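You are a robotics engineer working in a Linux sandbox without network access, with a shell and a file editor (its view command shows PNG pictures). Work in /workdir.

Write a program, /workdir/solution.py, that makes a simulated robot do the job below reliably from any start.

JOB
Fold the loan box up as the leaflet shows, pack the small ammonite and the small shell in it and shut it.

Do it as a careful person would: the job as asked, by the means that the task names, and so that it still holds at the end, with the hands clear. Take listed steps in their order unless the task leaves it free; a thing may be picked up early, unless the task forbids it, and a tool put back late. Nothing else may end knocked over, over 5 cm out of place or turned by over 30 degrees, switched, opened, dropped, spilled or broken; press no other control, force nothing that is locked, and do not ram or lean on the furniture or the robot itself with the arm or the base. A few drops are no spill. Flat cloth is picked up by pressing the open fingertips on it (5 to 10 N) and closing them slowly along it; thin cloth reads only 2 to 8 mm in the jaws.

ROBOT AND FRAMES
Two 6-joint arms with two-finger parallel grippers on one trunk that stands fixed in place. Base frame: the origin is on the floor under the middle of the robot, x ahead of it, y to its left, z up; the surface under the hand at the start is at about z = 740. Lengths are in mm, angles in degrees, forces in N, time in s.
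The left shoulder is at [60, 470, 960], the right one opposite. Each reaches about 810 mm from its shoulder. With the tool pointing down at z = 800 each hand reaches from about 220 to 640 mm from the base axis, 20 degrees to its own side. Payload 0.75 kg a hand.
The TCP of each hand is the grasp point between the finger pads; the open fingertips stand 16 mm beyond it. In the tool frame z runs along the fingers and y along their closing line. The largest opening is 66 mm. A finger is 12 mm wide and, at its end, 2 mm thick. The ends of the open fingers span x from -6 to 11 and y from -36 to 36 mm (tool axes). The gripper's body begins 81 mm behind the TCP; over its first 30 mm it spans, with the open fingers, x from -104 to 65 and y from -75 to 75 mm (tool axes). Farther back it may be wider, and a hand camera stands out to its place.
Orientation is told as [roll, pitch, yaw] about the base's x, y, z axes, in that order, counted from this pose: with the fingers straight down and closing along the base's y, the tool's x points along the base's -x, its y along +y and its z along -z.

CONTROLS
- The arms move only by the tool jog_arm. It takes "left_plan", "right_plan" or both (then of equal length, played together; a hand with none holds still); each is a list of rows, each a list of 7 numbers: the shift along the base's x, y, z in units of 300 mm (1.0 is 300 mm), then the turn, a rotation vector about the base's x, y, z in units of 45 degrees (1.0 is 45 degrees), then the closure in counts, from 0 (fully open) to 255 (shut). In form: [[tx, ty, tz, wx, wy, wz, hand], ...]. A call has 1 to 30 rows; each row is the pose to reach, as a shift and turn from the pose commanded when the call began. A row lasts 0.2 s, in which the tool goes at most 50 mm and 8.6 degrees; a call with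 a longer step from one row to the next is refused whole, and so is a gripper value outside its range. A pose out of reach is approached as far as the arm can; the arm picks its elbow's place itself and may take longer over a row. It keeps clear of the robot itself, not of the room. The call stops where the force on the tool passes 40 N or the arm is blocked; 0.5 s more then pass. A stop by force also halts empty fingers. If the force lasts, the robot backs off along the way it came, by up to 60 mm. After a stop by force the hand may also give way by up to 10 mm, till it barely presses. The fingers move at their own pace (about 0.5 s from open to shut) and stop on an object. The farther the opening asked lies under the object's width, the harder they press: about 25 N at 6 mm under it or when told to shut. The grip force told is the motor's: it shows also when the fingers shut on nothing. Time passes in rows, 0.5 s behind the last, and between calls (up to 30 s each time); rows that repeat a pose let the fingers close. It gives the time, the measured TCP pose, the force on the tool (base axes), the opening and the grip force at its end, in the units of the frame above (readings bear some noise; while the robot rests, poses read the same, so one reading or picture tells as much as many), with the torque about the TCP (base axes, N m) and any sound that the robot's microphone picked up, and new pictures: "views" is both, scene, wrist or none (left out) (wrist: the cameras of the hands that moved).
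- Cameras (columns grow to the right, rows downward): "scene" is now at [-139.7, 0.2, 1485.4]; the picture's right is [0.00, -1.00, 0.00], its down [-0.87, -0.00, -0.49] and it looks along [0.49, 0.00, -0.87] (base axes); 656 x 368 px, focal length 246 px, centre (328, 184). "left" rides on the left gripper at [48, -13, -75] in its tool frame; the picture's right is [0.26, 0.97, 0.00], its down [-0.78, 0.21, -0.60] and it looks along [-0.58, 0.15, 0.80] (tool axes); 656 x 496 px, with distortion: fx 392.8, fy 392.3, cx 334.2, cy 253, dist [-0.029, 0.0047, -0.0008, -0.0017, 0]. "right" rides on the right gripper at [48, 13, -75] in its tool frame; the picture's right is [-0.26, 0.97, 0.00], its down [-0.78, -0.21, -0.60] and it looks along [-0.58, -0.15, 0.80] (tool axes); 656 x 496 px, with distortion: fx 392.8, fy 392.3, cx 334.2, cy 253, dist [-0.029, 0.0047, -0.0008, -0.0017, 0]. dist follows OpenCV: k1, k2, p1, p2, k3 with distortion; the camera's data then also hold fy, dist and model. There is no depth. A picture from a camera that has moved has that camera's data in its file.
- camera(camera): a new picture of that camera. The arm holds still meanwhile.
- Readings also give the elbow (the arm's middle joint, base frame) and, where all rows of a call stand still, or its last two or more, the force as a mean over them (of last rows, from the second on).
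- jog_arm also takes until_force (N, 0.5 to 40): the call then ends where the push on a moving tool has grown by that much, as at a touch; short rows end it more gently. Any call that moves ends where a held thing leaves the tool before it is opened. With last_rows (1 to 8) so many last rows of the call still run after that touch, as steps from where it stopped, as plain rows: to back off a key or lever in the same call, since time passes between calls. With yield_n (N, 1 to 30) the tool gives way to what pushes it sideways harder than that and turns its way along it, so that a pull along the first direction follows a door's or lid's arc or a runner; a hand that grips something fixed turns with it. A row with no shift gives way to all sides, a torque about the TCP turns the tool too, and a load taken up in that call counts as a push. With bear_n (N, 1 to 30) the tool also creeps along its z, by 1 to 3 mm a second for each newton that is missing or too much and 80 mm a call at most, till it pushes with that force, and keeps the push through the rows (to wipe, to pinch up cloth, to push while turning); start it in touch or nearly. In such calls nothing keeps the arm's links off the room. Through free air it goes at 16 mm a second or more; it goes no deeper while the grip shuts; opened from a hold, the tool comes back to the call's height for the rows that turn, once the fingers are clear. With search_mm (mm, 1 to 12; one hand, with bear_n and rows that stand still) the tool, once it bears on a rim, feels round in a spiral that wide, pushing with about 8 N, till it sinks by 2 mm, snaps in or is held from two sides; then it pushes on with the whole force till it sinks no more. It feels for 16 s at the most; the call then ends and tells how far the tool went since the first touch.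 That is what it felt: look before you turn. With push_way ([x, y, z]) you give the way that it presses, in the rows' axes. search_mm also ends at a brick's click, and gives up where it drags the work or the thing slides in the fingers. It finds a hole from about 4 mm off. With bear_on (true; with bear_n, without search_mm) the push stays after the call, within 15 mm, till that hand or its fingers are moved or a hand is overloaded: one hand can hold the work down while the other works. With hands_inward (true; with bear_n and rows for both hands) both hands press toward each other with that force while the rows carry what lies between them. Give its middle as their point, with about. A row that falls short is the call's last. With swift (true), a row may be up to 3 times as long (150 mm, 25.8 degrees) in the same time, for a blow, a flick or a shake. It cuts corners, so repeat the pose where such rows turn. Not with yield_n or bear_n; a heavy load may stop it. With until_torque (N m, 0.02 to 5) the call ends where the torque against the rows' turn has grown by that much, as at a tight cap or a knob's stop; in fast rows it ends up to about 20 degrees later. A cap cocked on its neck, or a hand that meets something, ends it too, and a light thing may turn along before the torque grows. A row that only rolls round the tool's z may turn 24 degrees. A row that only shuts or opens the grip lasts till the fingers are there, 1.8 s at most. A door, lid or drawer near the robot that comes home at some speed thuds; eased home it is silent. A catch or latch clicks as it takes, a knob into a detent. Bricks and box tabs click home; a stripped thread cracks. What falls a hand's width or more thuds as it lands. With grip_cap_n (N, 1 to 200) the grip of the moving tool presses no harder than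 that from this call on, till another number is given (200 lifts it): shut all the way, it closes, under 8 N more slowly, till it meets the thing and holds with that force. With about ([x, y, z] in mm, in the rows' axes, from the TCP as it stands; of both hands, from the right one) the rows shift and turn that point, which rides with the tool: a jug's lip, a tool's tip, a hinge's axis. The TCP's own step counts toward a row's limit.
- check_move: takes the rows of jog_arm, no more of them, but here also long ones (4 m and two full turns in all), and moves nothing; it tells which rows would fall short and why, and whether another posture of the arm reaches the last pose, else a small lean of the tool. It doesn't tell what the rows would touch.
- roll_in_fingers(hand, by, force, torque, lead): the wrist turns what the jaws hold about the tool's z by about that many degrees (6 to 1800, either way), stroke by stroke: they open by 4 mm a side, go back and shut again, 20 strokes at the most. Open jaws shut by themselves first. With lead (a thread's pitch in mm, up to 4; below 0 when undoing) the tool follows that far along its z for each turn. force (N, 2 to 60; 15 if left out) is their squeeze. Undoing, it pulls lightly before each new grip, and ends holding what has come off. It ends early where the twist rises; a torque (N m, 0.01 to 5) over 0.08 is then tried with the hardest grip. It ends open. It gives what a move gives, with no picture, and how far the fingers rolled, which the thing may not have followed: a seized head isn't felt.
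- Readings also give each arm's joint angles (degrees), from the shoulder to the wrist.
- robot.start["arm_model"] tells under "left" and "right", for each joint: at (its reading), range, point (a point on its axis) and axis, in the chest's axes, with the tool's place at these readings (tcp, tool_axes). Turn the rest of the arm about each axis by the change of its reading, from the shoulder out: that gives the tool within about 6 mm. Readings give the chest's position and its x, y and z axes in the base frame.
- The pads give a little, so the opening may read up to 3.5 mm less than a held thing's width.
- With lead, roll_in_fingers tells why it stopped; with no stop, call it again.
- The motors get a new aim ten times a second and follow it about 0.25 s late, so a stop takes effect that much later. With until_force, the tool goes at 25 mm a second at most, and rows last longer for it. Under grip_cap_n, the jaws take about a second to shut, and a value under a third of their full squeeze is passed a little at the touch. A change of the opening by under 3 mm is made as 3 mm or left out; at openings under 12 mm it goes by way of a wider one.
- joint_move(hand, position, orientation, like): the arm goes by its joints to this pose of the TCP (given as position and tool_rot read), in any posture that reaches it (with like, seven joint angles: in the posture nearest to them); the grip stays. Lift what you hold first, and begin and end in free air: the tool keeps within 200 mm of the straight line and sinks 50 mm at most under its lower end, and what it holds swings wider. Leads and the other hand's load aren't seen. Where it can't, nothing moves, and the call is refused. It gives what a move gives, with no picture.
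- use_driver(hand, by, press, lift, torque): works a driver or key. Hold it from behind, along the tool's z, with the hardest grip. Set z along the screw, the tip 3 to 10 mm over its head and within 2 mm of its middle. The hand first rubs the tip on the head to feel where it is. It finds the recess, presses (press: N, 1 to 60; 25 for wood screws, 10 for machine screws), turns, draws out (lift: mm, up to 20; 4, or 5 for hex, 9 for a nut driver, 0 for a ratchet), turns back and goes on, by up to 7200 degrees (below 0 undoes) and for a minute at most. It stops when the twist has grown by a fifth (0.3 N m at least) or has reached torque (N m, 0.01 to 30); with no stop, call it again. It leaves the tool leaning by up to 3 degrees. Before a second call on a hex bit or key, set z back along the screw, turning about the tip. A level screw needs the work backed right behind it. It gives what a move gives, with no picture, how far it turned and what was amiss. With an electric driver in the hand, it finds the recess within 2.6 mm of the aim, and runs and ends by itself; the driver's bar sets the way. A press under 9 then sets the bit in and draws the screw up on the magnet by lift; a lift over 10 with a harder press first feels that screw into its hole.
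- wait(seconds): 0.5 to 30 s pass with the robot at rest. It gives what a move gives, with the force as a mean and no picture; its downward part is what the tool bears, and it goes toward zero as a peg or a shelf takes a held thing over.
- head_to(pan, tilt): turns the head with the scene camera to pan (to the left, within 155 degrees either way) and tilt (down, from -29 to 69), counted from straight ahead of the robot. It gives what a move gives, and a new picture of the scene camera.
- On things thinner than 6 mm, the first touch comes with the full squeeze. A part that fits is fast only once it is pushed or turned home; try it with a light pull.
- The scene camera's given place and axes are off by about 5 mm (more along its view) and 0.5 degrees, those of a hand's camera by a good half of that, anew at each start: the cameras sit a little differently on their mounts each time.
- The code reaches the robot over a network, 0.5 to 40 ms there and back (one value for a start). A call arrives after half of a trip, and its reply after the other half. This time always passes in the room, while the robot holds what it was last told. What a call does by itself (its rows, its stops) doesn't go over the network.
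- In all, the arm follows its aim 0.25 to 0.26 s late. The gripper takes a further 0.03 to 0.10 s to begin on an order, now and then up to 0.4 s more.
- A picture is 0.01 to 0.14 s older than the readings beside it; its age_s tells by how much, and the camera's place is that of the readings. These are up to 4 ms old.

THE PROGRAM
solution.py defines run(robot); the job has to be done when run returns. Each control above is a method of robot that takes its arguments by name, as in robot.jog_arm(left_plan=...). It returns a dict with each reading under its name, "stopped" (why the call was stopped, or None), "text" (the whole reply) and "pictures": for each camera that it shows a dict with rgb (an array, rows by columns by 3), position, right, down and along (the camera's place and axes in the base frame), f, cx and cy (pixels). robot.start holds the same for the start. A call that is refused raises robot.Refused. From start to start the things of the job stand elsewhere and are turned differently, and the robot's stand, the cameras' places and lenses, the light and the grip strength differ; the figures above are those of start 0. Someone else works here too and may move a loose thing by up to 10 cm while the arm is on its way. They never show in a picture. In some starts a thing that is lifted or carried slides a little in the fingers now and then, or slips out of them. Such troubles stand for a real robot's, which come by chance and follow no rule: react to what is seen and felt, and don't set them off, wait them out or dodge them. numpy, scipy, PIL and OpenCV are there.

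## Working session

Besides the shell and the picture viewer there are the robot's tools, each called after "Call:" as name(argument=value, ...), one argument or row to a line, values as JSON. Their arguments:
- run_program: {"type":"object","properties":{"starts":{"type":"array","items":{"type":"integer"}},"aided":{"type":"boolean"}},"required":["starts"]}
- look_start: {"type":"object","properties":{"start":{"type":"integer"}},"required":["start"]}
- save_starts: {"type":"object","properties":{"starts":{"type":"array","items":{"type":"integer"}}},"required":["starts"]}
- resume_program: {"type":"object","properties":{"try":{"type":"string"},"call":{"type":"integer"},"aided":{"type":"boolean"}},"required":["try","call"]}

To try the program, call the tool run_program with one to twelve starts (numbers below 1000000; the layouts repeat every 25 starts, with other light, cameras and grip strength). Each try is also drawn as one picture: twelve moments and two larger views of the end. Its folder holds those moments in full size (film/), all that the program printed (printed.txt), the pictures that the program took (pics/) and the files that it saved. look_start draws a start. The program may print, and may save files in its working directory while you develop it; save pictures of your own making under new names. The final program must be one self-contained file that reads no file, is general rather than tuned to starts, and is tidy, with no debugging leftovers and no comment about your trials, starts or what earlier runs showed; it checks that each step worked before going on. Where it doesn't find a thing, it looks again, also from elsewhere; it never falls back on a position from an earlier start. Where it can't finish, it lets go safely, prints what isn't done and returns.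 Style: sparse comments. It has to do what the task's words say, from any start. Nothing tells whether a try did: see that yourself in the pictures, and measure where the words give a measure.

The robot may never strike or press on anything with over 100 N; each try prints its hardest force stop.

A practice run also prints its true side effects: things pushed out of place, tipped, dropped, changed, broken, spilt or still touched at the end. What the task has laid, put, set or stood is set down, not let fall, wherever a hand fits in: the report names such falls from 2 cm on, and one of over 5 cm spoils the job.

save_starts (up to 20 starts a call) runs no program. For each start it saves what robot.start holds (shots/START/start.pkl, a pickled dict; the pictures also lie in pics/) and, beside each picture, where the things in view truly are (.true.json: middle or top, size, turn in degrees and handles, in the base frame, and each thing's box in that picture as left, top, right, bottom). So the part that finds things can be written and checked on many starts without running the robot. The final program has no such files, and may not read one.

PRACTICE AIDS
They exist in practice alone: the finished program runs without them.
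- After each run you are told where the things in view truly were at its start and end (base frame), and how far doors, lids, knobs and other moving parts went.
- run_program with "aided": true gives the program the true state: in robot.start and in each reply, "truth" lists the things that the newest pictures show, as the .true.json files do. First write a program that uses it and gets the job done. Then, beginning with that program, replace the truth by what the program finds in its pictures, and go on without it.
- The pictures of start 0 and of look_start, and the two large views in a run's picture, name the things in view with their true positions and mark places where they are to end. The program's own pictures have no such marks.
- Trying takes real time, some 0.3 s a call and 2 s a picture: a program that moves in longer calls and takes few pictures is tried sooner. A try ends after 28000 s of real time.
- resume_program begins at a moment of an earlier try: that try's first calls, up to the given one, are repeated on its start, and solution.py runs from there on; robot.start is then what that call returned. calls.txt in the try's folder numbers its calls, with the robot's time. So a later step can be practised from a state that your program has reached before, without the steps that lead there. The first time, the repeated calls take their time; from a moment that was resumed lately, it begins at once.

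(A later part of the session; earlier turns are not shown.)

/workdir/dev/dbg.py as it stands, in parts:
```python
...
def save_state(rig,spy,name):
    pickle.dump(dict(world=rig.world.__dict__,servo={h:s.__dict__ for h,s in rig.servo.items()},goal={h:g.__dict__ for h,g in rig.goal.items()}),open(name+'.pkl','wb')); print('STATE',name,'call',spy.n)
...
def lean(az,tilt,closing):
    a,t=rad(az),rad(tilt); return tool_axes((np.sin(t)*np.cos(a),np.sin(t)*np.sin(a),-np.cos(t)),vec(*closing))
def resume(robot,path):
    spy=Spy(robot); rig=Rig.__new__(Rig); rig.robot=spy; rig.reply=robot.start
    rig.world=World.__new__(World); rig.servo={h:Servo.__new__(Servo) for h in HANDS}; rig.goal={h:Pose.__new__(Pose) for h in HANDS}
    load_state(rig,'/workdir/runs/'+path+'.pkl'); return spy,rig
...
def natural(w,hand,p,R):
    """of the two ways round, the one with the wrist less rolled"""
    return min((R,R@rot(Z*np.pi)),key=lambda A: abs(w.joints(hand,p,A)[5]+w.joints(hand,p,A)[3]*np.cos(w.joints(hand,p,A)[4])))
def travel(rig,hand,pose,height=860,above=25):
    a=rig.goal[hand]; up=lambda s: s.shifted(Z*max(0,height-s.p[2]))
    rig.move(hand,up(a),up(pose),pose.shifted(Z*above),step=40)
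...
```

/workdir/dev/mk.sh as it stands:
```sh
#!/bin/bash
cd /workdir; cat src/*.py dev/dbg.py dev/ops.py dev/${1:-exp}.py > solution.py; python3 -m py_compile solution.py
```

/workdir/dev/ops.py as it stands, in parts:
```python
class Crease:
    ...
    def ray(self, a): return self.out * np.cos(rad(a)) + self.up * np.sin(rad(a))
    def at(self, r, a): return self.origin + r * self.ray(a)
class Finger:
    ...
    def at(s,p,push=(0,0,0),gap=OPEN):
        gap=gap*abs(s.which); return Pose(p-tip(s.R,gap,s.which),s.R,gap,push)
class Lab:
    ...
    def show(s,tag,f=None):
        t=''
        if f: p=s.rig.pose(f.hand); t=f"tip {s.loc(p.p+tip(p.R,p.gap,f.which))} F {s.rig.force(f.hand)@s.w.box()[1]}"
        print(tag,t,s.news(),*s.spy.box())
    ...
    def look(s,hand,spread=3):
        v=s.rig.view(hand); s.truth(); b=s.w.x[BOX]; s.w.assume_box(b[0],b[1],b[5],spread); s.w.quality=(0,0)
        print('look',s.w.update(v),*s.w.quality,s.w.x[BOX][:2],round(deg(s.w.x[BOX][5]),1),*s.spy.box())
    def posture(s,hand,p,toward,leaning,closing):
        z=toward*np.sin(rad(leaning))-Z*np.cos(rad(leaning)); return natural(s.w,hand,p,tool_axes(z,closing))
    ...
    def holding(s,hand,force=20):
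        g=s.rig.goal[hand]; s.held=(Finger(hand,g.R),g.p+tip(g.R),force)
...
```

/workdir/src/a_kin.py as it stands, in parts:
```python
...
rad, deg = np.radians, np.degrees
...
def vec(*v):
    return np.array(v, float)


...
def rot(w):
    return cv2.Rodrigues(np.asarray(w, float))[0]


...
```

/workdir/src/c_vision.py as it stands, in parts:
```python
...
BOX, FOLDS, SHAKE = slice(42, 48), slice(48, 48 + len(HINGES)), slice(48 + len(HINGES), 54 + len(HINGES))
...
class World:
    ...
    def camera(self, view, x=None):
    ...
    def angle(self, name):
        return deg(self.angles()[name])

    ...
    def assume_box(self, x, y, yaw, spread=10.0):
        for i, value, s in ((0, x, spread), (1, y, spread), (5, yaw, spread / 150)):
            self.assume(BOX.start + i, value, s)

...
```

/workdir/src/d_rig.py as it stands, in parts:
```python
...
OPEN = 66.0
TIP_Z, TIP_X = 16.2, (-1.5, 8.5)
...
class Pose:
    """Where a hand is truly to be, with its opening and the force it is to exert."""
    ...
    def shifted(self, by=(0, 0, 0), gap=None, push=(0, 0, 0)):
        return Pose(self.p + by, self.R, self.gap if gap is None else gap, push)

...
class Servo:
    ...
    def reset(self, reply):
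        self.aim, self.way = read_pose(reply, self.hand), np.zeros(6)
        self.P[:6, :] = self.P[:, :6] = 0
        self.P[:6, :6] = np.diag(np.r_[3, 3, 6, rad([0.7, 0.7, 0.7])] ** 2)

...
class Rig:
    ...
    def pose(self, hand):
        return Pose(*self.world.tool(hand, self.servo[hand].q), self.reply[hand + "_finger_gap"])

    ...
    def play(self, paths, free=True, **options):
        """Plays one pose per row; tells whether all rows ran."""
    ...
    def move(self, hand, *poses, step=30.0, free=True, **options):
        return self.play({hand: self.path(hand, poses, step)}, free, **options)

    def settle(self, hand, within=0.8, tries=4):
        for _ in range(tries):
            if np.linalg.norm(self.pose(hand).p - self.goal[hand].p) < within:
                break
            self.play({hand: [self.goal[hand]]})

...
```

```bash
cd /workdir; cp dev/exp.py dev/exp_roll.py; cat > dev/exp.py <<'EOF'
def run(robot):
    spy,rig=resume(robot,'030_start1/c'); w=rig.world; L=Lab(spy,rig); h='left'; L.holding('right',22)
    view=Pose((345,130,870),natural(w,'left',vec(345,130,870),lean(-85,0,X)))
    c=Crease(w,'front'); R0=L.posture(h,c.origin,X,0,c.out); f=Finger(h,R0,-c.out)
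    def down(z,gap,force=3): return Finger(h,R0,c.out).at(c.origin+c.out*2+Z*z,-Z*force,gap)
    for z,gap in ((26,28),(24,18)):
        rig.play({h:[down(z,gap)]*3},free=False); print('gap',rig.reply['left_finger_gap'],end=' '); L.show(z,f)
    rig.play({h:[down(24,9).shifted(gap=0,push=-2*Z)]*6},free=False,grip_cap_n=12); print('gap',rig.reply['left_finger_gap'],end=' '); L.show('squeeze',f)
    for force in (8,14,20,26,32):
        rig.play({h:[down(24,9).shifted(gap=0,push=-(force-k)*Z) for k in (4,2,0,0)]},free=False); print('gap',rig.reply['left_finger_gap'],end=' '); L.show(force,f)
    rig.play({h:[down(24,9).shifted(gap=0,push=-k*Z) for k in (22,12,4)]},free=False); L.show('ease',f)
    rig.play({h:[rig.goal[h].shifted(gap=30)]*4},free=False,grip_cap_n=200); L.show('open',f)
    rig.move(h,rig.goal[h].shifted(Z*60),view); L.look(h); L.show('end')
    save_state(rig,spy,'d')
EOF
dev/mk.sh && python3 dev/fake.py | tail -1; tail -22 runs/030_start1/calls.txt | cut -c1-100
```

```text
STATE d call 12
204 476.1 s jog_arm
205 478.0 s jog_arm
206 482.5 s wait
207 485.7 s jog_arm
208 489.6 s jog_arm
209 489.6 s camera
210 494.4 s jog_arm
211 497.1 s jog_arm
212 498.6 s jog_arm
213 498.7 s camera
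214 499.6 s jog_arm
215 500.7 s jog_arm
216 501.9 s jog_arm
217 502.8 s jog_arm
218 502.8 s camera
219 503.9 s jog_arm
220 505.6 s jog_arm
221 507.2 s jog_arm
222 508.6 s jog_arm
223 509.9 s jog_arm
224 514.2 s jog_arm
225 514.2 s camera
```

Call:
resume_program(
  try="030_start1",
  call=218,
  aided=true,
)

```text
start 1: the program ran to its end; ended at 522 s after 12 calls; force stops 0; side effects: loan box is still touched; picture: runs/031_start1/film.png
truly, at the start (base frame, mm): loan box middle [360.0, -92.0, 741.0], turned -170.0 degrees; small ammonite middle [420.0, 243.0, 751.0], turned -99.0 degrees; loan box inside top [360.0, -94.0, 743.0], turned -170.0 degrees; small shell middle [359.0, 117.0, 751.0], turned 174.0 degrees; loan box right side middle [255.0, -110.0, 741.0], turned to -0.0 degrees (shut 90.0, open 0.0); loan box back wall middle [376.0, -184.0, 741.0], turned to -0.0 degrees (shut 90.0, open 0.0); loan box front wall middle [343.0, 1.0, 741.0], turned to -0.0 degrees (shut 90.0, open 0.0); loan box right back ear middle [271.0, -202.0, 741.0], turned to 0.0 degrees (shut 90.0, open 0.0); loan box wall top middle [339.0, 28.0, 741.0], turned to -0.0 degrees (shut 90.0, open 0.0); loan box right front ear middle [239.0, -17.0, 741.0], turned to -0.0 degrees (shut 90.0, open 0.0); loan box left side middle [464.0, -73.0, 741.0], turned to -0.0 degrees (shut 90.0, open 0.0); loan box inner wall middle [334.0, 55.0, 741.0], turned to 0.0 degrees (shut 90.0, open 0.0); loan box left back ear middle [480.0, -165.0, 741.0], turned to 0.0 degrees (shut 90.0, open 0.0); loan box left front ear middle [448.0, 20.0, 741.0], turned to -0.0 degrees (shut 90.0, open 0.0); loan box lid middle [391.0, -271.0, 741.0], turned to 0.0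 degrees (shut 90.0, open 0.0); loan box right lid wing middle [298.0, -291.0, 741.0], turned to 0.0 degrees (shut 90.0, open 0.0)
truly, at the end (base frame, mm): loan box middle [368.0, -4.0, 741.0], turned -177.0 degrees; small ammonite middle [430.0, 320.0, 751.0], turned -99.0 degrees; loan box inside top [368.0, -5.0, 743.0], turned -177.0 degrees; small shell middle [332.0, 300.0, 751.0], turned 176.0 degrees; loan box back wall middle [374.0, -97.0, 742.0], turned to 0.0 degrees (shut 90.0, open 0.0); loan box right back ear middle [316.0, -73.0, 768.0], turned to 88.2 degrees (shut 90.0, open 0.0); loan box left back ear middle [433.0, -67.0, 772.0], turned to 88.3 degrees (shut 90.0, open 0.0); loan box inner wall middle [364.0, 74.0, 797.0], turned to 69.8 degrees (shut 90.0, open 0.0); loan box right side middle [285.0, -9.0, 766.0], turned to 85.0 degrees (shut 90.0, open 0.0); loan box wall top middle [363.0, 96.0, 783.0], turned to 33.4 degrees (shut 90.0, open 0.0); loan box left side middle [456.0, 1.0, 765.0], turned to 76.3 degrees (shut 90.0, open 0.0); loan box front wall middle [363.0, 81.0, 761.0], turned to 51.5 degrees (shut 90.0, open 0.0); loan box lid middle [379.0, -186.0, 742.0], turned to -0.0 degrees (shut 90.0, open 0.0); loan box right lid wing middle [284.0, -194.0, 742.0], turned to 0.1 degrees (shut 90.0, open 0.0); loan box left lid wing middle [474.0, -183.0, 742.0], turned to 0.1 degrees (shut 90.0, open 0.0); loan box lid flap middle [384.0, -269.0, 742.0], turned to 0.1 degrees (shut 90.0, open 0.0)
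truly, parts that move: loan box right side turns from 90 (shut) to 0 (open) degrees: -0 at the start, -0 to 87.9 on the way, 85 at the end; loan box back wall turns from 90 (shut) to 0 (open) degrees: -0 at the start, -0 to -0 on the way, 0 at the end; loan box front wall turns from 90 (shut) to 0 (open) degrees: -0 at the start, -0 to 92.3 on the way, 51.5 at the end; loan box right back ear turns from 90 (shut) to 0 (open) degrees: 0 at the start, 0 to 88.3 on the way, 88.2 at the end; loan box wall top turns from 90 (shut) to 0 (open) degrees: -0 at the start, -0 to 60.8 on the way, 33.4 at the end; loan box right front ear turns from 90 (shut) to 0 (open) degrees: -0 at the start, -0 to 106.7 on the way, 92.9 at the end; loan box left side turns from 90 (shut) to 0 (open) degrees: -0 at the start, -0 to 87.9 on the way, 76.3 at the end; loan box inner wall turns from 90 (shut) to 0 (open) degrees: 0 at the start, 0 to 122 on the way, 69.8 at the end
gap 29.1 26 tip [ -2.6 -41.8  28.2] F [ 2.6 -4.5  6.2] inner wall=97 wall top=43 front wall=90 rback ear=88 lback ear=88 rside=85 lside=85 [368.0, -4.0, 741.0] -177.0 0
gap 19.5 24 tip [ -2.2 -51.3  27.7] F [-0.7  1.2  3.7] inner wall=109 wall top=46 front wall=89 rside=86 lside=86 [368.0, -4.0, 741.0] -177.0 0
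gap 12.4 squeeze tip [ -2. -58.  27.] F [-1.6  2.9 -2.1] inner wall=121 wall top=49 front wall=90 rside=87 lside=87 [368.0, -4.0, 741.0] -177.0 0
gap 9.9 8 tip [ -2.  -60.4  26.8] F [-2.4  1.9  0.5] inner wall=122 wall top=53 rside=88 lside=88 [368.0, -4.0, 741.0] -177.0 0
gap 9.0 14 tip [ -2.1 -61.7  26.4] F [-1.1  1.3  7.1] inner wall=121 wall top=57 [368.0, -4.0, 741.0] -177.0 0
gap 8.4 20 tip [ -1.7 -62.   24.1] F [-1.4  3.8 10.9] inner wall=119 wall top=60 [368.0, -4.0, 741.0] -177.0 0
gap 8.7 26 tip [ -0.6 -62.3  18.5] F [-2.4  7.5 11.3]  [368.0, -4.0, 741.0] -177.0 0
gap 8.7 32 tip [  0.7 -62.2  13.9] F [-4.6  8.6 11.9] wall top=61 [368.0, -4.0, 741.0] -177.0 0
ease tip [  1.  -62.1  13.5] F [-2.6  7.5 -7.2]  [368.0, -4.0, 741.0] -177.0 0
open tip [  1.3 -52.1  21.8] F [ 0.3  1.3 -1.9] inner wall=110 wall top=51 front wall=89 [368.0, -4.0, 741.0] -177.0 0
look False 128 270 [368.6  -6.9] 183.1 [368.0, -4.0, 741.0] -177.0 0
end  inner wall=70 wall top=33 front wall=52 rside=85 lside=76 [368.0, -4.0, 741.0] -177.0 0
STATE d call 12
```

```bash
cd /workdir; cat > dev/exp.py <<'EOF'
def run(robot):
    spy,rig=resume(robot,'030_start1/c'); w=rig.world; L=Lab(spy,rig); h='left'; L.holding('right',22)
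    view=Pose((345,130,870),natural(w,'left',vec(345,130,870),lean(-85,0,X)))
    c=Crease(w,'front'); R0=L.posture(h,c.origin,X,0,c.out); f=Finger(h,R0,-c.out); print(R0,deg(rig.servo[h].q))
    def down(z,gap,force=3): return Finger(h,R0,c.out).at(c.origin+c.out*2+Z*z,-Z*force,gap)
    for z,gap in ((26,28),(24,18)):
        rig.play({h:[down(z,gap)]*3},free=False)
    rig.play({h:[down(24,9).shifted(gap=0,push=-2*Z)]*6},free=False); print('gap',rig.reply['left_finger_gap'],rig.reply['left_gripper_force'],end=' '); L.show('squeeze',f)
    save_state(rig,spy,'e')
    for force in (14,22,30,36,42):
        rig.play({h:[down(24,9).shifted(gap=0,push=-(force-k)*Z) for k in (4,2,0,0,0,0)]},free=False); print('gap',rig.reply['left_finger_gap'],end=' '); L.show(force,f)
    rig.play({h:[down(24,9).shifted(gap=0,push=-k*Z) for k in (32,22,12)]},free=False); L.show('ease',f)
    rig.play({h:[rig.goal[h].shifted(gap=30)]*4},free=False,grip_cap_n=200); L.show('open',f)
    rig.move(h,rig.goal[h].shifted(Z*60),view); L.look(h); L.show('end')
    save_state(rig,spy,'d')
EOF
dev/mk.sh && python3 dev/fake.py | tail -1
```

```text
STATE d call 12
```

Call:
resume_program(
  try="030_start1",
  call=218,
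  aided=true,
)

```text
start 1: the program ran to its end; ended at 523 s after 12 calls; force stops 0; side effects: loan box is still touched; picture: runs/032_start1/film.png
truly, at the start (base frame, mm): loan box middle [360.0, -92.0, 741.0], turned -170.0 degrees; small ammonite middle [420.0, 243.0, 751.0], turned -99.0 degrees; loan box inside top [360.0, -94.0, 743.0], turned -170.0 degrees; small shell middle [359.0, 117.0, 751.0], turned 174.0 degrees; loan box right side middle [255.0, -110.0, 741.0], turned to -0.0 degrees (shut 90.0, open 0.0); loan box back wall middle [376.0, -184.0, 741.0], turned to -0.0 degrees (shut 90.0, open 0.0); loan box front wall middle [343.0, 1.0, 741.0], turned to -0.0 degrees (shut 90.0, open 0.0); loan box right back ear middle [271.0, -202.0, 741.0], turned to 0.0 degrees (shut 90.0, open 0.0); loan box wall top middle [339.0, 28.0, 741.0], turned to -0.0 degrees (shut 90.0, open 0.0); loan box right front ear middle [239.0, -17.0, 741.0], turned to -0.0 degrees (shut 90.0, open 0.0); loan box left side middle [464.0, -73.0, 741.0], turned to -0.0 degrees (shut 90.0, open 0.0); loan box inner wall middle [334.0, 55.0, 741.0], turned to 0.0 degrees (shut 90.0, open 0.0); loan box left back ear middle [480.0, -165.0, 741.0], turned to 0.0 degrees (shut 90.0, open 0.0); loan box left front ear middle [448.0, 20.0, 741.0], turned to -0.0 degrees (shut 90.0, open 0.0); loan box lid middle [391.0, -271.0, 741.0], turned to 0.0 degrees (shut 90.0, open 0.0); loan box right lid wing middle [298.0, -291.0, 741.0], turned to 0.0 degrees (shut 90.0, open 0.0)
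truly, at the end (base frame, mm): loan box middle [368.0, -4.0, 741.0], turned -177.0 degrees; small ammonite middle [430.0, 320.0, 751.0], turned -99.0 degrees; loan box inside top [369.0, -6.0, 743.0], turned -177.0 degrees; small shell middle [332.0, 300.0, 751.0], turned 176.0 degrees; loan box back wall middle [374.0, -98.0, 742.0], turned to 0.0 degrees (shut 90.0, open 0.0); loan box right back ear middle [316.0, -74.0, 768.0], turned to 88.2 degrees (shut 90.0, open 0.0); loan box left back ear middle [433.0, -67.0, 772.0], turned to 88.3 degrees (shut 90.0, open 0.0); loan box right side middle [285.0, -9.0, 766.0], turned to 85.0 degrees (shut 90.0, open 0.0); loan box inner wall middle [364.0, 74.0, 797.0], turned to 69.3 degrees (shut 90.0, open 0.0); loan box wall top middle [363.0, 96.0, 783.0], turned to 34.1 degrees (shut 90.0, open 0.0); loan box left side middle [456.0, 1.0, 765.0], turned to 76.3 degrees (shut 90.0, open 0.0); loan box front wall middle [364.0, 80.0, 761.0], turned to 51.5 degrees (shut 90.0, open 0.0); loan box lid middle [379.0, -186.0, 742.0], turned to -0.0 degrees (shut 90.0, open 0.0); loan box right lid wing middle [284.0, -194.0, 742.0], turned to 0.1 degrees (shut 90.0, open 0.0); loan box left lid wing middle [474.0, -183.0, 742.0], turned to 0.1 degrees (shut 90.0, open 0.0); loan box lid flap middle [384.0, -270.0, 742.0], turned to 0.1 degrees (shut 90.0, open 0.0)
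truly, parts that move: loan box right side turns from 90 (shut) to 0 (open) degrees: -0 at the start, -0 to 88 on the way, 85 at the end; loan box back wall turns from 90 (shut) to 0 (open) degrees: -0 at the start, -0 to -0 on the way, 0 at the end; loan box front wall turns from 90 (shut) to 0 (open) degrees: -0 at the start, -0 to 90.6 on the way, 51.5 at the end; loan box right back ear turns from 90 (shut) to 0 (open) degrees: 0 at the start, 0 to 88.2 on the way, 88.2 at the end; loan box wall top turns from 90 (shut) to 0 (open) degrees: -0 at the start, -0 to 61.2 on the way, 34.1 at the end; loan box right front ear turns from 90 (shut) to 0 (open) degrees: -0 at the start, -0 to -0 on the way, -0 at the end; loan box left side turns from 90 (shut) to 0 (open) degrees: -0 at the start, -0 to 88 on the way, 76.3 at the end; loan box inner wall turns from 90 (shut) to 0 (open) degrees: 0 at the start, 0 to 121.9 on the way, 69.3 at the end
[[-1.  -0.1  0. ]
 [-0.1  1.   0. ]
 [-0.   0.  -1. ]] [51.4 44.7 73.9  4.2 60.8 55.1]
gap 8.1 24.0 squeeze tip [ -2.4 -61.9  27.2] F [-1.9  2.5  1.6] inner wall=122 wall top=57 front wall=91 rback ear=88 lback ear=88 rside=88 lside=88 [368.0, -4.0, 741.0] -177.0 0
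STATE e call 3
gap 8.1 14 tip [ -2.4 -62.1  27.1] F [-2.3  3.4  6.6] inner wall=121 wall top=59 front wall=90 [368.0, -4.0, 741.0] -177.0 0
gap 8.1 22 tip [ -2.5 -62.1  27. ] F [-1.   3.7 15.6] inner wall=120 wall top=60 [368.0, -4.0, 741.0] -177.0 0
gap 8.1 30 tip [ -2.6 -62.1  27. ] F [-0.6  2.6 22.1] inner wall=119 [368.0, -4.0, 741.0] -177.0 0
gap 8.1 36 tip [ -2.4 -62.4  26.1] F [-1.1  2.9 25.9] wall top=61 [368.0, -4.0, 741.0] -177.0 0
gap 8.1 42 tip [ -1.9 -62.4  21.2] F [-2.3  7.1 26.3] inner wall=118 [368.0, -4.0, 741.0] -177.0 0
ease tip [ -1.7 -62.3  21. ] F [-2.6  5.5  1.4]  [368.0, -4.0, 741.0] -177.0 0
open tip [ -0.2 -52.7  21.5] F [-0.   1.5 -1.9] inner wall=110 wall top=52 front wall=89 [368.0, -4.0, 741.0] -177.0 0
look False 143 263 [368.6  -6.9] 183.1 [368.0, -4.0, 741.0] -177.0 0
end  inner wall=69 wall top=34 front wall=52 rside=85 lside=76 [368.0, -4.0, 741.0] -177.0 0
STATE d call 12
```

```bash
cd /workdir; cat > dev/exp.py <<'EOF'
def run(robot):
    spy,rig=resume(robot,'028_start1/b'); w=rig.world; L=Lab(spy,rig); h='left'; L.holding('right',22)
    view=Pose((345,130,870),natural(w,'left',vec(345,130,870),lean(-85,0,X)))
    c=Crease(w,'front'); R0=L.posture(h,c.origin,X,0,c.out); f=Finger(h,R0)
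    gap=lambda: print('gap',rig.reply['left_finger_gap'],end=' ')
    def pinch(a,t,gap=0,back=0,force=0):
        R=rot(c.axis*rad(a+t-90))@R0
        return Pose(c.at(49.1,a)+c.ray(a+t)*(2+back)-R@vec(3.5,0,TIP_Z),R,gap,-force*c.ray(a+70))
    rig.move(h,pinch(43,12,40,70)); rig.move(h,pinch(43,12,40,0),step=12); rig.settle(h)
    rig.play({h:[pinch(43,12)]*6},free=False); gap(); L.show('grip',f)
    for (a0,t0,f0),(a1,t1,f1) in (((43,12,0),(30,45,4)),((30,45,4),(12,85,6)),((12,85,6),(4,118,6))):
        rig.play({h:[pinch(a0+(a1-a0)*k,t0+(t1-t0)*k,force=f0+(f1-f0)*k) for k in np.linspace(0,1,8)[1:]]},free=False); gap(); L.show(t1,f)
    spy.wait(seconds=5); L.show('held',f)
    rig.play({h:[pinch(4+31*k,118-42*k,force=6*(1-k)) for k in np.linspace(0,1,8)]},free=False); L.show('back',f)
    rig.play({h:[pinch(35,76,30)]*3+[pinch(35,76,30,b) for b in (20,40,60,75)]},free=False); L.show('rest',f)
    rig.move(h,view.shifted(vec(0,40,30))); L.look(h); L.show('free'); save_state(rig,spy,'a')
    def outer(a,r,tilt,gap=OPEN,push=0*Z): return Finger(h,rot(-c.axis*rad(tilt))@R0,c.out).at(c.at(r,a)-1.5*c.ray(a+90),push,gap)
    f=Finger(h,R0,c.out); a0=w.angle('front')
    travel(rig,h,outer(a0-12,75,45).shifted(Z*15),870,0)
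    rig.move(h,outer(a0-12,62,45),outer(a0-12,42,45),step=10); L.show('under',f)
    rig.move(h,*[outer(a,42,45,push=2.5*c.ray(a+90)) for a in np.linspace(a0,89,6)],step=10,free=False); L.show('up',f); spy.camera(camera='left')
    back=-2*c.out
    for r,tilt,g in ((41,28,50),(40,12,42),(38,0,40),(30,-3,38),(23,-3,32),(21,0,22),(20,0,14)):
        rig.move(h,outer(89,r,tilt,g,-3*Z*(tilt<20)+back*(tilt>20)),step=6,free=False); gap(); L.show(r,f)
    save_state(rig,spy,'c')
    rig.play({h:[outer(89,20,0,9,-2*Z).shifted(gap=0,push=-2*Z)]*4},free=False); gap(); L.show('squeeze',f)
    rig.play({h:[rig.goal[h].shifted(gap=30)]*4},free=False); L.show('open',f)
    rig.move(h,rig.goal[h].shifted(Z*60),view); L.look(h); L.show('end')
    save_state(rig,spy,'d')
EOF
dev/mk.sh && python3 dev/fake.py | tail -1
```

```text
STATE d call 30
```

Call:
resume_program(
  try="028_start1",
  call=196,
  aided=true,
)

```text
start 1: the program ran to its end; ended at 518 s after 27 calls; force stops 0; side effects: loan box is still touched; picture: runs/033_start1/film.png
truly, at the start (base frame, mm): loan box middle [360.0, -92.0, 741.0], turned -170.0 degrees; small ammonite middle [420.0, 243.0, 751.0], turned -99.0 degrees; loan box inside top [360.0, -94.0, 743.0], turned -170.0 degrees; small shell middle [359.0, 117.0, 751.0], turned 174.0 degrees; loan box right side middle [255.0, -110.0, 741.0], turned to -0.0 degrees (shut 90.0, open 0.0); loan box back wall middle [376.0, -184.0, 741.0], turned to -0.0 degrees (shut 90.0, open 0.0); loan box front wall middle [343.0, 1.0, 741.0], turned to -0.0 degrees (shut 90.0, open 0.0); loan box right back ear middle [271.0, -202.0, 741.0], turned to 0.0 degrees (shut 90.0, open 0.0); loan box wall top middle [339.0,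 28.0, 741.0], turned to -0.0 degrees (shut 90.0, open 0.0); loan box right front ear middle [239.0, -17.0, 741.0], turned to -0.0 degrees (shut 90.0, open 0.0); loan box left side middle [464.0, -73.0, 741.0], turned to -0.0 degrees (shut 90.0, open 0.0); loan box inner wall middle [334.0, 55.0, 741.0], turned to 0.0 degrees (shut 90.0, open 0.0); loan box left back ear middle [480.0, -165.0, 741.0], turned to 0.0 degrees (shut 90.0, open 0.0); loan box left front ear middle [448.0, 20.0, 741.0], turned to -0.0 degrees (shut 90.0, open 0.0); loan box lid middle [391.0, -271.0, 741.0], turned to 0.0 degrees (shut 90.0, open 0.0); loan box right lid wing middle [298.0, -291.0, 741.0], turned to 0.0 degrees (shut 90.0, open 0.0)
truly, at the end (base frame, mm): loan box middle [369.0, -4.0, 741.0], turned -177.0 degrees; small ammonite middle [430.0, 320.0, 751.0], turned -99.0 degrees; loan box inside top [369.0, -6.0, 743.0], turned -177.0 degrees; small shell middle [332.0, 300.0, 751.0], turned 176.0 degrees; loan box back wall middle [374.0, -98.0, 742.0], turned to 0.0 degrees (shut 90.0, open 0.0); loan box right back ear middle [316.0, -74.0, 768.0], turned to 88.2 degrees (shut 90.0, open 0.0); loan box left back ear middle [433.0, -67.0, 772.0], turned to 88.3 degrees (shut 90.0, open 0.0); loan box inner wall middle [364.0, 73.0, 800.0], turned to 32.4 degrees (shut 90.0, open 0.0); loan box right side middle [285.0, -9.0, 766.0], turned to 85.0 degrees (shut 90.0, open 0.0); loan box wall top middle [363.0, 94.0, 783.0], turned to 60.3 degrees (shut 90.0, open 0.0); loan box left side middle [456.0, 1.0, 765.0], turned to 76.3 degrees (shut 90.0, open 0.0); loan box front wall middle [364.0, 80.0, 761.0], turned to 51.6 degrees (shut 90.0, open 0.0); loan box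 lid middle [379.0, -186.0, 742.0], turned to -0.0 degrees (shut 90.0, open 0.0); loan box right lid wing middle [284.0, -195.0, 742.0], turned to 0.1 degrees (shut 90.0, open 0.0); loan box left lid wing middle [474.0, -184.0, 742.0], turned to 0.1 degrees (shut 90.0, open 0.0); loan box lid flap middle [384.0, -270.0, 742.0], turned to 0.1 degrees (shut 90.0, open 0.0)
truly, parts that move: loan box right side turns from 90 (shut) to 0 (open) degrees: -0 at the start, -0 to 90.3 on the way, 85 at the end; loan box back wall turns from 90 (shut) to 0 (open) degrees: -0 at the start, -0 to -0 on the way, 0 at the end; loan box front wall turns from 90 (shut) to 0 (open) degrees: -0 at the start, -0 to 91.1 on the way, 51.6 at the end; loan box right back ear turns from 90 (shut) to 0 (open) degrees: 0 at the start, 0 to 88.3 on the way, 88.2 at the end; loan box wall top turns from 90 (shut) to 0 (open) degrees: -0 at the start, -0 to 104 on the way, 60.3 at the end; loan box right front ear turns from 90 (shut) to 0 (open) degrees: -0 at the start, -0 to 90.7 on the way, 90.7 at the end; loan box left side turns from 90 (shut) to 0 (open) degrees: -0 at the start, -0 to 91.9 on the way, 76.3 at the end; loan box inner wall turns from 90 (shut) to 0 (open) degrees: 0 at the start, 0 to 63.2 on the way, 32.4 at the end
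 ear=88 rside=83 lside=76 inner wall=12 rfront ear=84 lfront ear=87 front wall=43 wall top=6 [368.0, -4.0, 741.0] -177.0 0
gap 2.8 45 tip [  -1.  -113.9   25.1] F [ 2.  -3.4  5.3] inner wall=17 front wall=30 wall top=33 [368.0, -4.0, 741.0] -177.0 0
gap 2.8 85 tip [  -1.2 -118.6   11.1] F [ 2.4 -5.1  6.1] front wall=11 wall top=74 [368.0, -4.0, 741.0] -177.0 0
gap 2.8 118 tip [  -1. -119.    4.] F [ 4.3 -7.9  7.3] inner wall=21 front wall=1 wall top=103 [368.0, -4.0, 741.0] -177.0 0
held tip [  -1. -119.    4.] F [ 4.3 -7.9  7.3] wall top=104 [368.0, -4.0, 741.0] -177.0 0
back tip [  -1.  -109.7   30. ] F [-2.1  1.4 -0.9] inner wall=10 front wall=34 wall top=71 [368.0, -4.0, 741.0] -177.0 0
rest tip [ -0.1 -80.7  99.8] F [ 2.4 -4.5 -0.9] inner wall=14 front wall=22 wall top=60 [368.0, -4.0, 741.0] -177.0 0
look True 206 362 [368.8  -7.3] 183.1 [368.0, -4.0, 741.0] -177.0 0
free   [368.0, -4.0, 741.0] -177.0 0
STATE a call 12
under tip [   0.1 -112.1    4.9] F [ 1.4 -0.9  1.4]  [368.0, -4.0, 741.0] -177.0 0
up tip [ -0.7 -74.   42.5] F [ 2.8 -6.1  0.6] rside=82 rfront ear=91 lfront ear=100 front wall=86 wall top=55 [368.0, -4.0, 741.0] -177.0 0
gap 49.6 41 tip [ -1.3 -70.   42.9] F [ 1.3 -4.8  1.9] lside=78 inner wall=16 front wall=91 wall top=54 [368.0, -4.0, 741.0] -177.0 0
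gap 42.8 40 tip [ -1.3 -71.   41.8] F [ 0.7 -2.2  4.7] rside=86 lside=86 inner wall=26 front wall=90 wall top=67 [368.0, -4.0, 741.0] -177.0 0
gap 40.6 38 tip [ -1.2 -70.5  43.5] F [ 3.2 -6.6  9.4] lside=90 inner wall=39 front wall=91 wall top=66 [368.0, -4.0, 741.0] -177.0 0
gap 39.7 30 tip [ -1.6 -70.2  42. ] F [  7.2 -10.3  17.1] rside=87 lside=92 inner wall=41 wall top=69 [368.0, -4.0, 741.0] -177.0 0
gap 35.6 23 tip [ -2.  -70.4  38.8] F [ 3.8 -6.4 21.9] inner wall=55 wall top=63 [368.0, -4.0, 741.0] -177.0 0
gap 22.3 21 tip [ -3.9 -70.9  24.5] F [-4.2  3.7  2.6] rside=90 lside=90 inner wall=54 front wall=90 wall top=97 [369.0, -4.0, 741.0] -177.0 0
gap 18.0 20 tip [ -3.9 -71.2  24.5] F [-2.3  1.8  3.3] inner wall=62 front wall=89 [369.0, -4.0, 741.0] -177.0 0
STATE c call 23
gap 17.4 squeeze tip [ -3.8 -71.1  24.6] F [-4.9  5.9  0.1] inner wall=63 wall top=96 [369.0, -4.0, 741.0] -177.0 0
open tip [ -3.3 -78.7  24.4] F [-2.7  3.7  0.2] inner wall=54 front wall=88 wall top=95 [369.0, -4.0, 741.0] -177.0 0
look False 116 260 [368.8  -7.3] 183.1 [369.0, -4.0, 741.0] -177.0 0
end  rside=85 lside=76 inner wall=32 front wall=52 wall top=60 [369.0, -4.0, 741.0] -177.0 0
STATE d call 27
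```

```bash
cd /workdir; cp dev/exp.py dev/exp_roll.py; cat > dev/exp.py <<'EOF'
def run(robot):
    spy,rig=resume(robot,'033_start1/c'); w=rig.world; L=Lab(spy,rig); h='left'; L.holding('right',22)
    view=Pose((345,130,870),natural(w,'left',vec(345,130,870),lean(-85,0,X)))
    c=Crease(w,'front'); R0=L.posture(h,c.origin,X,0,c.out); f=Finger(h,R0,c.out)
    gap=lambda: print('gap',rig.reply['left_finger_gap'],end=' ')
    def outer(r,gap,push=0*Z): return f.at(c.at(r,90)-1.5*c.ray(180),push,gap)
    rig.play({h:[outer(20,32)]*3+[outer(z,32,-2*Z) for z in (16,12,9,9)]},free=False); gap(); L.show('low',f)
    for z,g,up in ((9,24,0),(10,19,3),(11,15,5),(12,11,5),(12,6,3)):
        rig.play({h:[outer(z,g,up*Z)]*3},free=False); gap(); L.show(g,f)
    rig.play({h:[outer(12,6,-10*Z)]*3},free=False); gap(); L.show('down',f)
    rig.play({h:[outer(12,30)]*4},free=False); L.show('open',f)
    rig.move(h,rig.goal[h].shifted(Z*70),view); L.look(h); L.show('end')
    save_state(rig,spy,'d')
EOF
dev/mk.sh && python3 dev/fake.py | tail -1
```

```text
STATE d call 10
```

Call:
resume_program(
  try="033_start1",
  call=219,
  aided=true,
)

```text
start 1: the program ran to its end; ended at 527 s after 10 calls; force stops 0; side effects: none; picture: runs/034_start1/film.png
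truly, at the start (base frame, mm): loan box middle [360.0, -92.0, 741.0], turned -170.0 degrees; small ammonite middle [420.0, 243.0, 751.0], turned -99.0 degrees; loan box inside top [360.0, -94.0, 743.0], turned -170.0 degrees; small shell middle [359.0, 117.0, 751.0], turned 174.0 degrees; loan box right side middle [255.0, -110.0, 741.0], turned to -0.0 degrees (shut 90.0, open 0.0); loan box back wall middle [376.0, -184.0, 741.0], turned to -0.0 degrees (shut 90.0, open 0.0); loan box front wall middle [343.0, 1.0, 741.0], turned to -0.0 degrees (shut 90.0, open 0.0); loan box right back ear middle [271.0, -202.0, 741.0], turned to 0.0 degrees (shut 90.0, open 0.0); loan box wall top middle [339.0, 28.0, 741.0], turned to -0.0 degrees (shut 90.0, open 0.0); loan box right front ear middle [239.0, -17.0, 741.0], turned to -0.0 degrees (shut 90.0, open 0.0); loan box left side middle [464.0, -73.0, 741.0], turned to -0.0 degrees (shut 90.0, open 0.0); loan box inner wall middle [334.0, 55.0, 741.0], turned to 0.0 degrees (shut 90.0, open 0.0); loan box left back ear middle [480.0, -165.0, 741.0], turned to 0.0 degrees (shut 90.0, open 0.0); loan box left front ear middle [448.0, 20.0, 741.0], turned to -0.0 degrees (shut 90.0, open 0.0); loan box lid middle [391.0, -271.0, 741.0], turned to 0.0 degrees (shut 90.0, open 0.0); loan box right lid wing middle [298.0, -291.0, 741.0], turned to 0.0 degrees (shut 90.0, open 0.0)
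truly, at the end (base frame, mm): loan box middle [370.0, -11.0, 742.0], turned -177.0 degrees; small ammonite middle [430.0, 320.0, 751.0], turned -99.0 degrees; loan box inside top [370.0, -13.0, 743.0], turned -177.0 degrees; small shell middle [332.0, 300.0, 751.0], turned 176.0 degrees; loan box back wall middle [375.0, -105.0, 741.0], turned to -0.0 degrees (shut 90.0, open 0.0); loan box left back ear middle [428.0, -75.0, 767.0], turned to 88.2 degrees (shut 90.0, open 0.0); loan box right back ear middle [319.0, -81.0, 766.0], turned to 88.2 degrees (shut 90.0, open 0.0); loan box left side middle [452.0, -7.0, 766.0], turned to 88.3 degrees (shut 90.0, open 0.0); loan box right side middle [288.0, -15.0, 766.0], turned to 89.1 degrees (shut 90.0, open 0.0); loan box inner wall middle [367.0, 48.0, 769.0], turned to 98.2 degrees (shut 90.0, open 0.0); loan box front wall middle [367.0, 58.0, 766.0], turned to 89.1 degrees (shut 90.0, open 0.0); loan box wall top middle [367.0, 55.0, 792.0], turned to 73.5 degrees (shut 90.0, open 0.0); loan box lid middle [379.0, -194.0, 741.0], turned to 0.0 degrees (shut 90.0, open 0.0); loan box left lid wing middle [474.0, -192.0, 742.0], turned to 0.1 degrees (shut 90.0, open 0.0); loan box right lid wing middle [284.0, -201.0, 742.0], turned to 0.1 degrees (shut 90.0, open 0.0); loan box lid flap middle [383.0, -277.0, 742.0], turned to 0.1 degrees (shut 90.0, open 0.0)
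truly, parts that move: loan box right side turns from 90 (shut) to 0 (open) degrees: -0 at the start, -0 to 90.3 on the way, 89.1 at the end; loan box back wall turns from 90 (shut) to 0 (open) degrees: -0 at the start, -0 to 6.6 on the way, -0 at the end; loan box front wall turns from 90 (shut) to 0 (open) degrees: -0 at the start, -0 to 91.1 on the way, 89.1 at the end; loan box right back ear turns from 90 (shut) to 0 (open) degrees: 0 at the start, 0 to 88.3 on the way, 88.2 at the end; loan box wall top turns from 90 (shut) to 0 (open) degrees: -0 at the start, -0 to 104 on the way, 73.5 at the end; loan box right front ear turns from 90 (shut) to 0 (open) degrees: -0 at the start, -0 to 98.3 on the way, 89.5 at the end; loan box left side turns from 90 (shut) to 0 (open) degrees: -0 at the start, -0 to 91.9 on the way, 88.3 at the end; loan box inner wall turns from 90 (shut) to 0 (open) degrees: 0 at the start, 0 to 98.3 on the way, 98.2 at the end
gap 32.5 low tip [ -1.5 -71.1  11. ] F [-0.4 -1.9  4.6] wall top=97 inner wall=52 front wall=89 lfront ear=91 rback ear=88 lback ear=88 rfront ear=90 rside=90 lside=90 [369.0, -4.0, 741.0] -177.0 0
   [2] stopped in row 3 (left hand): the held thing left the tool; the commanded pose is now the measured one
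gap 22.0 24 tip [ -2.  -70.9  10.5] F [ 1.1 -1.   5.5] wall top=91 inner wall=70 lfront ear=90 lside=89 [369.0, -4.0, 741.0] -177.0 0
gap 21.4 19 tip [ -3.8 -69.5  19. ] F [-2.6 -0.3 -4.7] back wall=4 [370.0, -5.0, 746.0] -177.0 4
gap 18.3 15 tip [ -5.2 -68.5  23.4] F [-0.9  1.3 -3.7] wall top=83 inner wall=83 back wall=5 rside=89 [372.0, -5.0, 748.0] -178.0 5
gap 15.8 11 tip [ -6.1 -67.7  26.6] F [-1.2 -0.  -2.6] wall top=77 inner wall=92 back wall=7 lside=88 [372.0, -5.0, 749.0] -178.0 7
gap 14.3 6 tip [ -5.7 -68.   26.3] F [-3.8  3.9 -4.4] wall top=74 inner wall=98 [372.0, -5.0, 749.0] -178.0 7
gap 13.9 down tip [ -3.4 -72.1  23.2] F [ 0.8 -0.3  0.8] back wall=5 [370.0, -2.0, 748.0] -177.0 5
open tip [ -4.9 -64.7  24.2] F [ 0.5 -0.5 -0.3] wall top=73 back wall=0 [370.0, -11.0, 742.0] -177.0 0
look False 129 306 [368.8  -7.3] 183.1 [370.0, -11.0, 742.0] -177.0 0
end  wall top=74 [370.0, -11.0, 742.0] -177.0 0
STATE d call 10
```

```bash
cd /workdir; ls runs/034_start1/pics; python3 - <<'EOF'
import cv2,glob
f=sorted(glob.glob('/workdir/runs/034_start1/pics/*left.png'))[-1]
im=cv2.imread(f); cv2.imwrite('/workdir/m.png',cv2.resize(im[170:460,120:520],None,fx=3,fy=3,interpolation=cv2.INTER_CUBIC))
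EOF
```

```text
276_left.json
276_left.png
```

View /workdir/m.png

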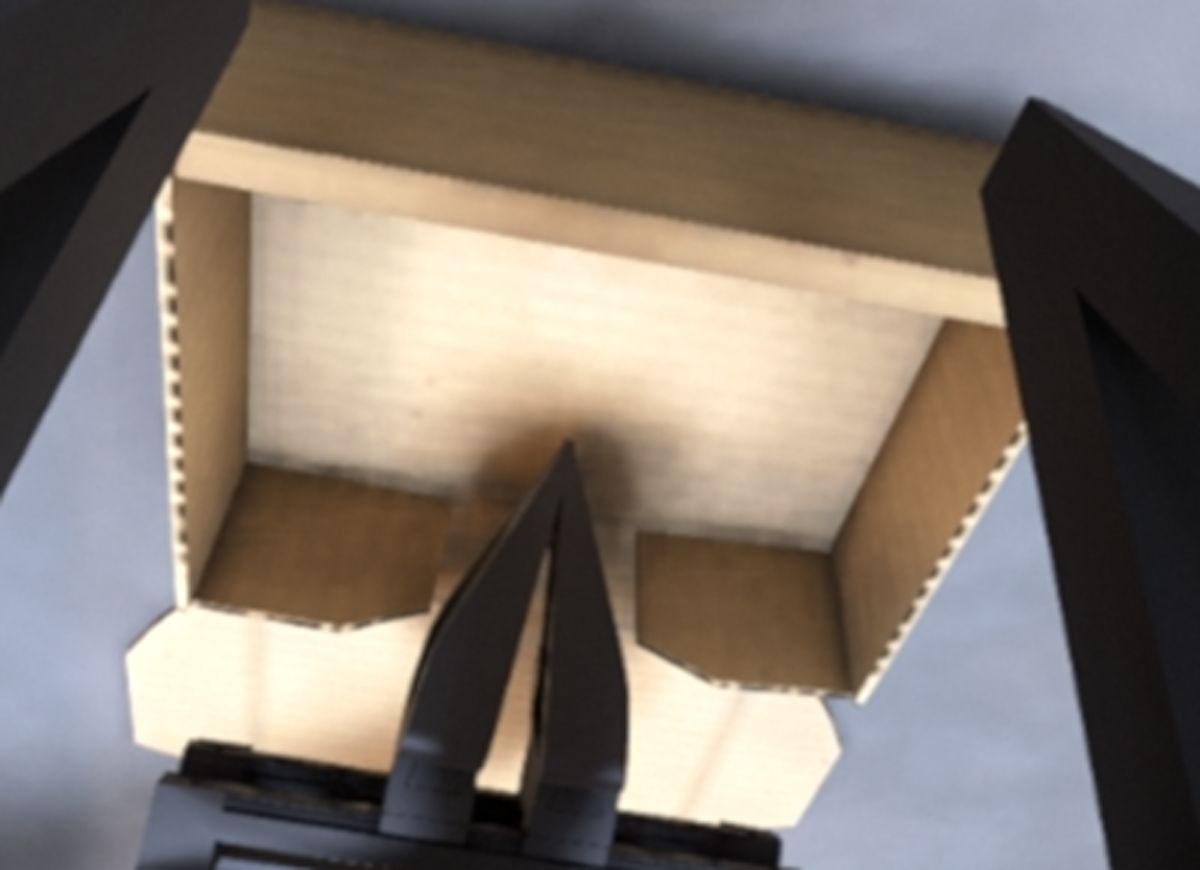

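```bash
cd /workdir; cat > dev/exp.py <<'EOF'
def run(robot):
    spy,rig=resume(robot,'034_start1/d'); w=rig.world; L=Lab(spy,rig); h='left'
    rig.servo['right'].reset(rig.reply); rig.goal['right']=rig.pose('right'); rig.move('right',rig.goal['right'].shifted(vec(0,-30,40)))
    w.assume_box(370,-13.5,w.x[BOX][5],3); L.look(h,4)
    view=Pose((345,130,870),natural(w,'left',vec(345,130,870),lean(-85,0,X)))
    c=Crease(w,'front'); R0=L.posture(h,c.origin,X,0,c.out); f=Finger(h,R0,c.out)
    gap=lambda: print('gap',rig.reply['left_finger_gap'],rig.reply['left_gripper_force'],end=' ')
    def mid(z,gap,push=0*Z): return Finger(h,R0).at(c.origin-c.out*5+Z*z,push).shifted(gap=gap,push=push)
    travel(rig,h,mid(40,36),850,20); rig.move(h,mid(6,36),step=10); rig.settle(h); L.show('low',f)
    for g in (22,14,0):
        rig.play({h:[mid(6,g)]*4},free=False); gap(); L.show(g,f)
    rig.play({h:[mid(6,30)]*4},free=False); L.show('open',f)
    rig.move(h,rig.goal[h].shifted(Z*70),step=10); L.show('up'); save_state(rig,spy,'a')
    R=L.posture(h,c.origin,X,0,X); f=Finger(h,R); p=c.origin-c.out*5+Z*52
    travel(rig,h,f.at(p),850,8); rig.settle(h)
    for force in (8,16,24,32):
        rig.move(h,f.at(p,-force*Z),step=3,free=False); rig.play({h:[rig.goal[h]]*2},free=False); L.show(force,f)
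    rig.move(h,f.at(p),f.at(p+Z*40),step=8,free=False)
    rig.move(h,view); L.look(h); L.show('end')
    save_state(rig,spy,'d')
EOF
dev/mk.sh && python3 dev/fake.py | tail -1
```

```text
STATE d call 29
```

Call:
resume_program(
  try="034_start1",
  call=229,
  aided=true,
)

```text
start 1: the program ran to its end; ended at 562 s after 29 calls; force stops 0; side effects: none; picture: runs/035_start1/film.png
truly, at the start (base frame, mm): loan box middle [360.0, -92.0, 741.0], turned -170.0 degrees; small ammonite middle [420.0, 243.0, 751.0], turned -99.0 degrees; loan box inside top [360.0, -94.0, 743.0], turned -170.0 degrees; small shell middle [359.0, 117.0, 751.0], turned 174.0 degrees; loan box right side middle [255.0, -110.0, 741.0], turned to -0.0 degrees (shut 90.0, open 0.0); loan box back wall middle [376.0, -184.0, 741.0], turned to -0.0 degrees (shut 90.0, open 0.0); loan box front wall middle [343.0, 1.0, 741.0], turned to -0.0 degrees (shut 90.0, open 0.0); loan box right back ear middle [271.0, -202.0, 741.0], turned to 0.0 degrees (shut 90.0, open 0.0); loan box wall top middle [339.0, 28.0, 741.0], turned to -0.0 degrees (shut 90.0, open 0.0); loan box right front ear middle [239.0, -17.0, 741.0], turned to -0.0 degrees (shut 90.0, open 0.0); loan box left side middle [464.0, -73.0, 741.0], turned to -0.0 degrees (shut 90.0, open 0.0); loan box inner wall middle [334.0, 55.0, 741.0], turned to 0.0 degrees (shut 90.0, open 0.0); loan box left back ear middle [480.0, -165.0, 741.0], turned to 0.0 degrees (shut 90.0, open 0.0); loan box left front ear middle [448.0, 20.0, 741.0], turned to -0.0 degrees (shut 90.0, open 0.0); loan box lid middle [391.0, -271.0, 741.0], turned to 0.0 degrees (shut 90.0, open 0.0); loan box right lid wing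 middle [298.0, -291.0, 741.0], turned to 0.0 degrees (shut 90.0, open 0.0)
truly, at the end (base frame, mm): loan box middle [370.0, -12.0, 742.0], turned -177.0 degrees; small ammonite middle [430.0, 320.0, 751.0], turned -99.0 degrees; loan box inside top [370.0, -14.0, 743.0], turned -177.0 degrees; small shell middle [332.0, 300.0, 751.0], turned 176.0 degrees; loan box left back ear middle [427.0, -76.0, 766.0], turned to 88.1 degrees (shut 90.0, open 0.0); loan box right back ear middle [319.0, -81.0, 766.0], turned to 88.0 degrees (shut 90.0, open 0.0); loan box back wall middle [374.0, -106.0, 742.0], turned to -0.0 degrees (shut 90.0, open 0.0); loan box wall top middle [367.0, 54.0, 791.0], turned to 89.9 degrees (shut 90.0, open 0.0); loan box left side middle [452.0, -8.0, 766.0], turned to 89.2 degrees (shut 90.0, open 0.0); loan box right side middle [288.0, -15.0, 766.0], turned to 89.2 degrees (shut 90.0, open 0.0); loan box front wall middle [367.0, 57.0, 766.0], turned to 89.4 degrees (shut 90.0, open 0.0); loan box lid middle [378.0, -194.0, 742.0], turned to 0.0 degrees (shut 90.0, open 0.0); loan box inner wall middle [367.0, 50.0, 766.0], turned to 89.3 degrees (shut 90.0, open 0.0); loan box right front ear middle [315.0, 52.0, 766.0], turned to 89.6 degrees (shut 90.0, open 0.0); loan box left front ear middle [420.0, 56.0, 766.0], turned to 89.6 degrees (shut 90.0, open 0.0); loan box left lid wing middle [473.0, -193.0, 742.0], turned to 0.1 degrees (shut 90.0, open 0.0)
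truly, parts that move: loan box right side turns from 90 (shut) to 0 (open) degrees: -0 at the start, -0 to 90.2 on the way, 89.2 at the end; loan box back wall turns from 90 (shut) to 0 (open) degrees: -0 at the start, -0.6 to 6.6 on the way, -0 at the end; loan box front wall turns from 90 (shut) to 0 (open) degrees: -0 at the start, -0 to 90.5 on the way, 89.4 at the end; loan box right back ear turns from 90 (shut) to 0 (open) degrees: 0 at the start, 0 to 88.2 on the way, 88 at the end; loan box wall top turns from 90 (shut) to 0 (open) degrees: -0 at the start, -0 to 96.9 on the way, 89.9 at the end; loan box right front ear turns from 90 (shut) to 0 (open) degrees: -0 at the start, -0 to 89.6 on the way, 89.6 at the end; loan box left side turns from 90 (shut) to 0 (open) degrees: -0 at the start, -0 to 90.1 on the way, 89.2 at the end; loan box inner wall turns from 90 (shut) to 0 (open) degrees: 0 at the start, 0 to 106.8 on the way, 89.3 at the end
look True 199 360 [370.  -12.8] 182.7 [370.0, -11.0, 742.0] -177.0 0
low tip [ -0.7 -81.2   5.1] F [-2.2  2.2 -1.7] lback ear=88 rback ear=88 lside=88 rside=89 inner wall=98 front wall=89 wall top=74 [370.0, -11.0, 742.0] -177.0 0
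gap 21.7 0.0 22 tip [ -1.2 -73.4   6.5] F [-2.8  4.6 -1. ]  [370.0, -11.0, 742.0] -177.0 0
gap 15.5 4.8 14 tip [ -1.3 -70.4   6.6] F [-2.1  2.2 -0.5]  [370.0, -10.0, 742.0] -177.0 0
gap 8.4 23.8 0 tip [ -1.2 -67.9   6.6] F [-0.9  2.4 -0.5] rside=88 inner wall=107 front wall=90 [370.0, -13.0, 742.0] -177.0 0
open tip [ -0.9 -78.6   6.6] F [-1.5  3.3 -2. ] lside=89 rside=89 inner wall=100 wall top=79 [370.0, -12.0, 742.0] -177.0 0
up  wall top=80 [370.0, -12.0, 742.0] -177.0 0
STATE a call 13
   [19] heard: click, click
8 tip [  1.  -64.9  51.5] F [-0.7  0.7 12.2] inner wall=98 wall top=81 [370.0, -12.0, 741.0] -177.0 0
16 tip [  0.8 -64.7  50.6] F [ 0.8 -0.7 20. ] inner wall=90 wall top=89 [370.0, -12.0, 742.0] -177.0 0
24 tip [  0.7 -64.7  50.6] F [-0.4  1.1 29.4] wall top=90 [370.0, -12.0, 742.0] -177.0 0
32 tip [  0.6 -64.8  50.7] F [-0.8  0.4 32. ]  [370.0, -12.0, 742.0] -177.0 0
look False 202 379 [370.  -12.8] 182.7 [370.0, -12.0, 742.0] -177.0 0
end  inner wall=89 front wall=89 [370.0, -12.0, 742.0] -177.0 0
STATE d call 29
```

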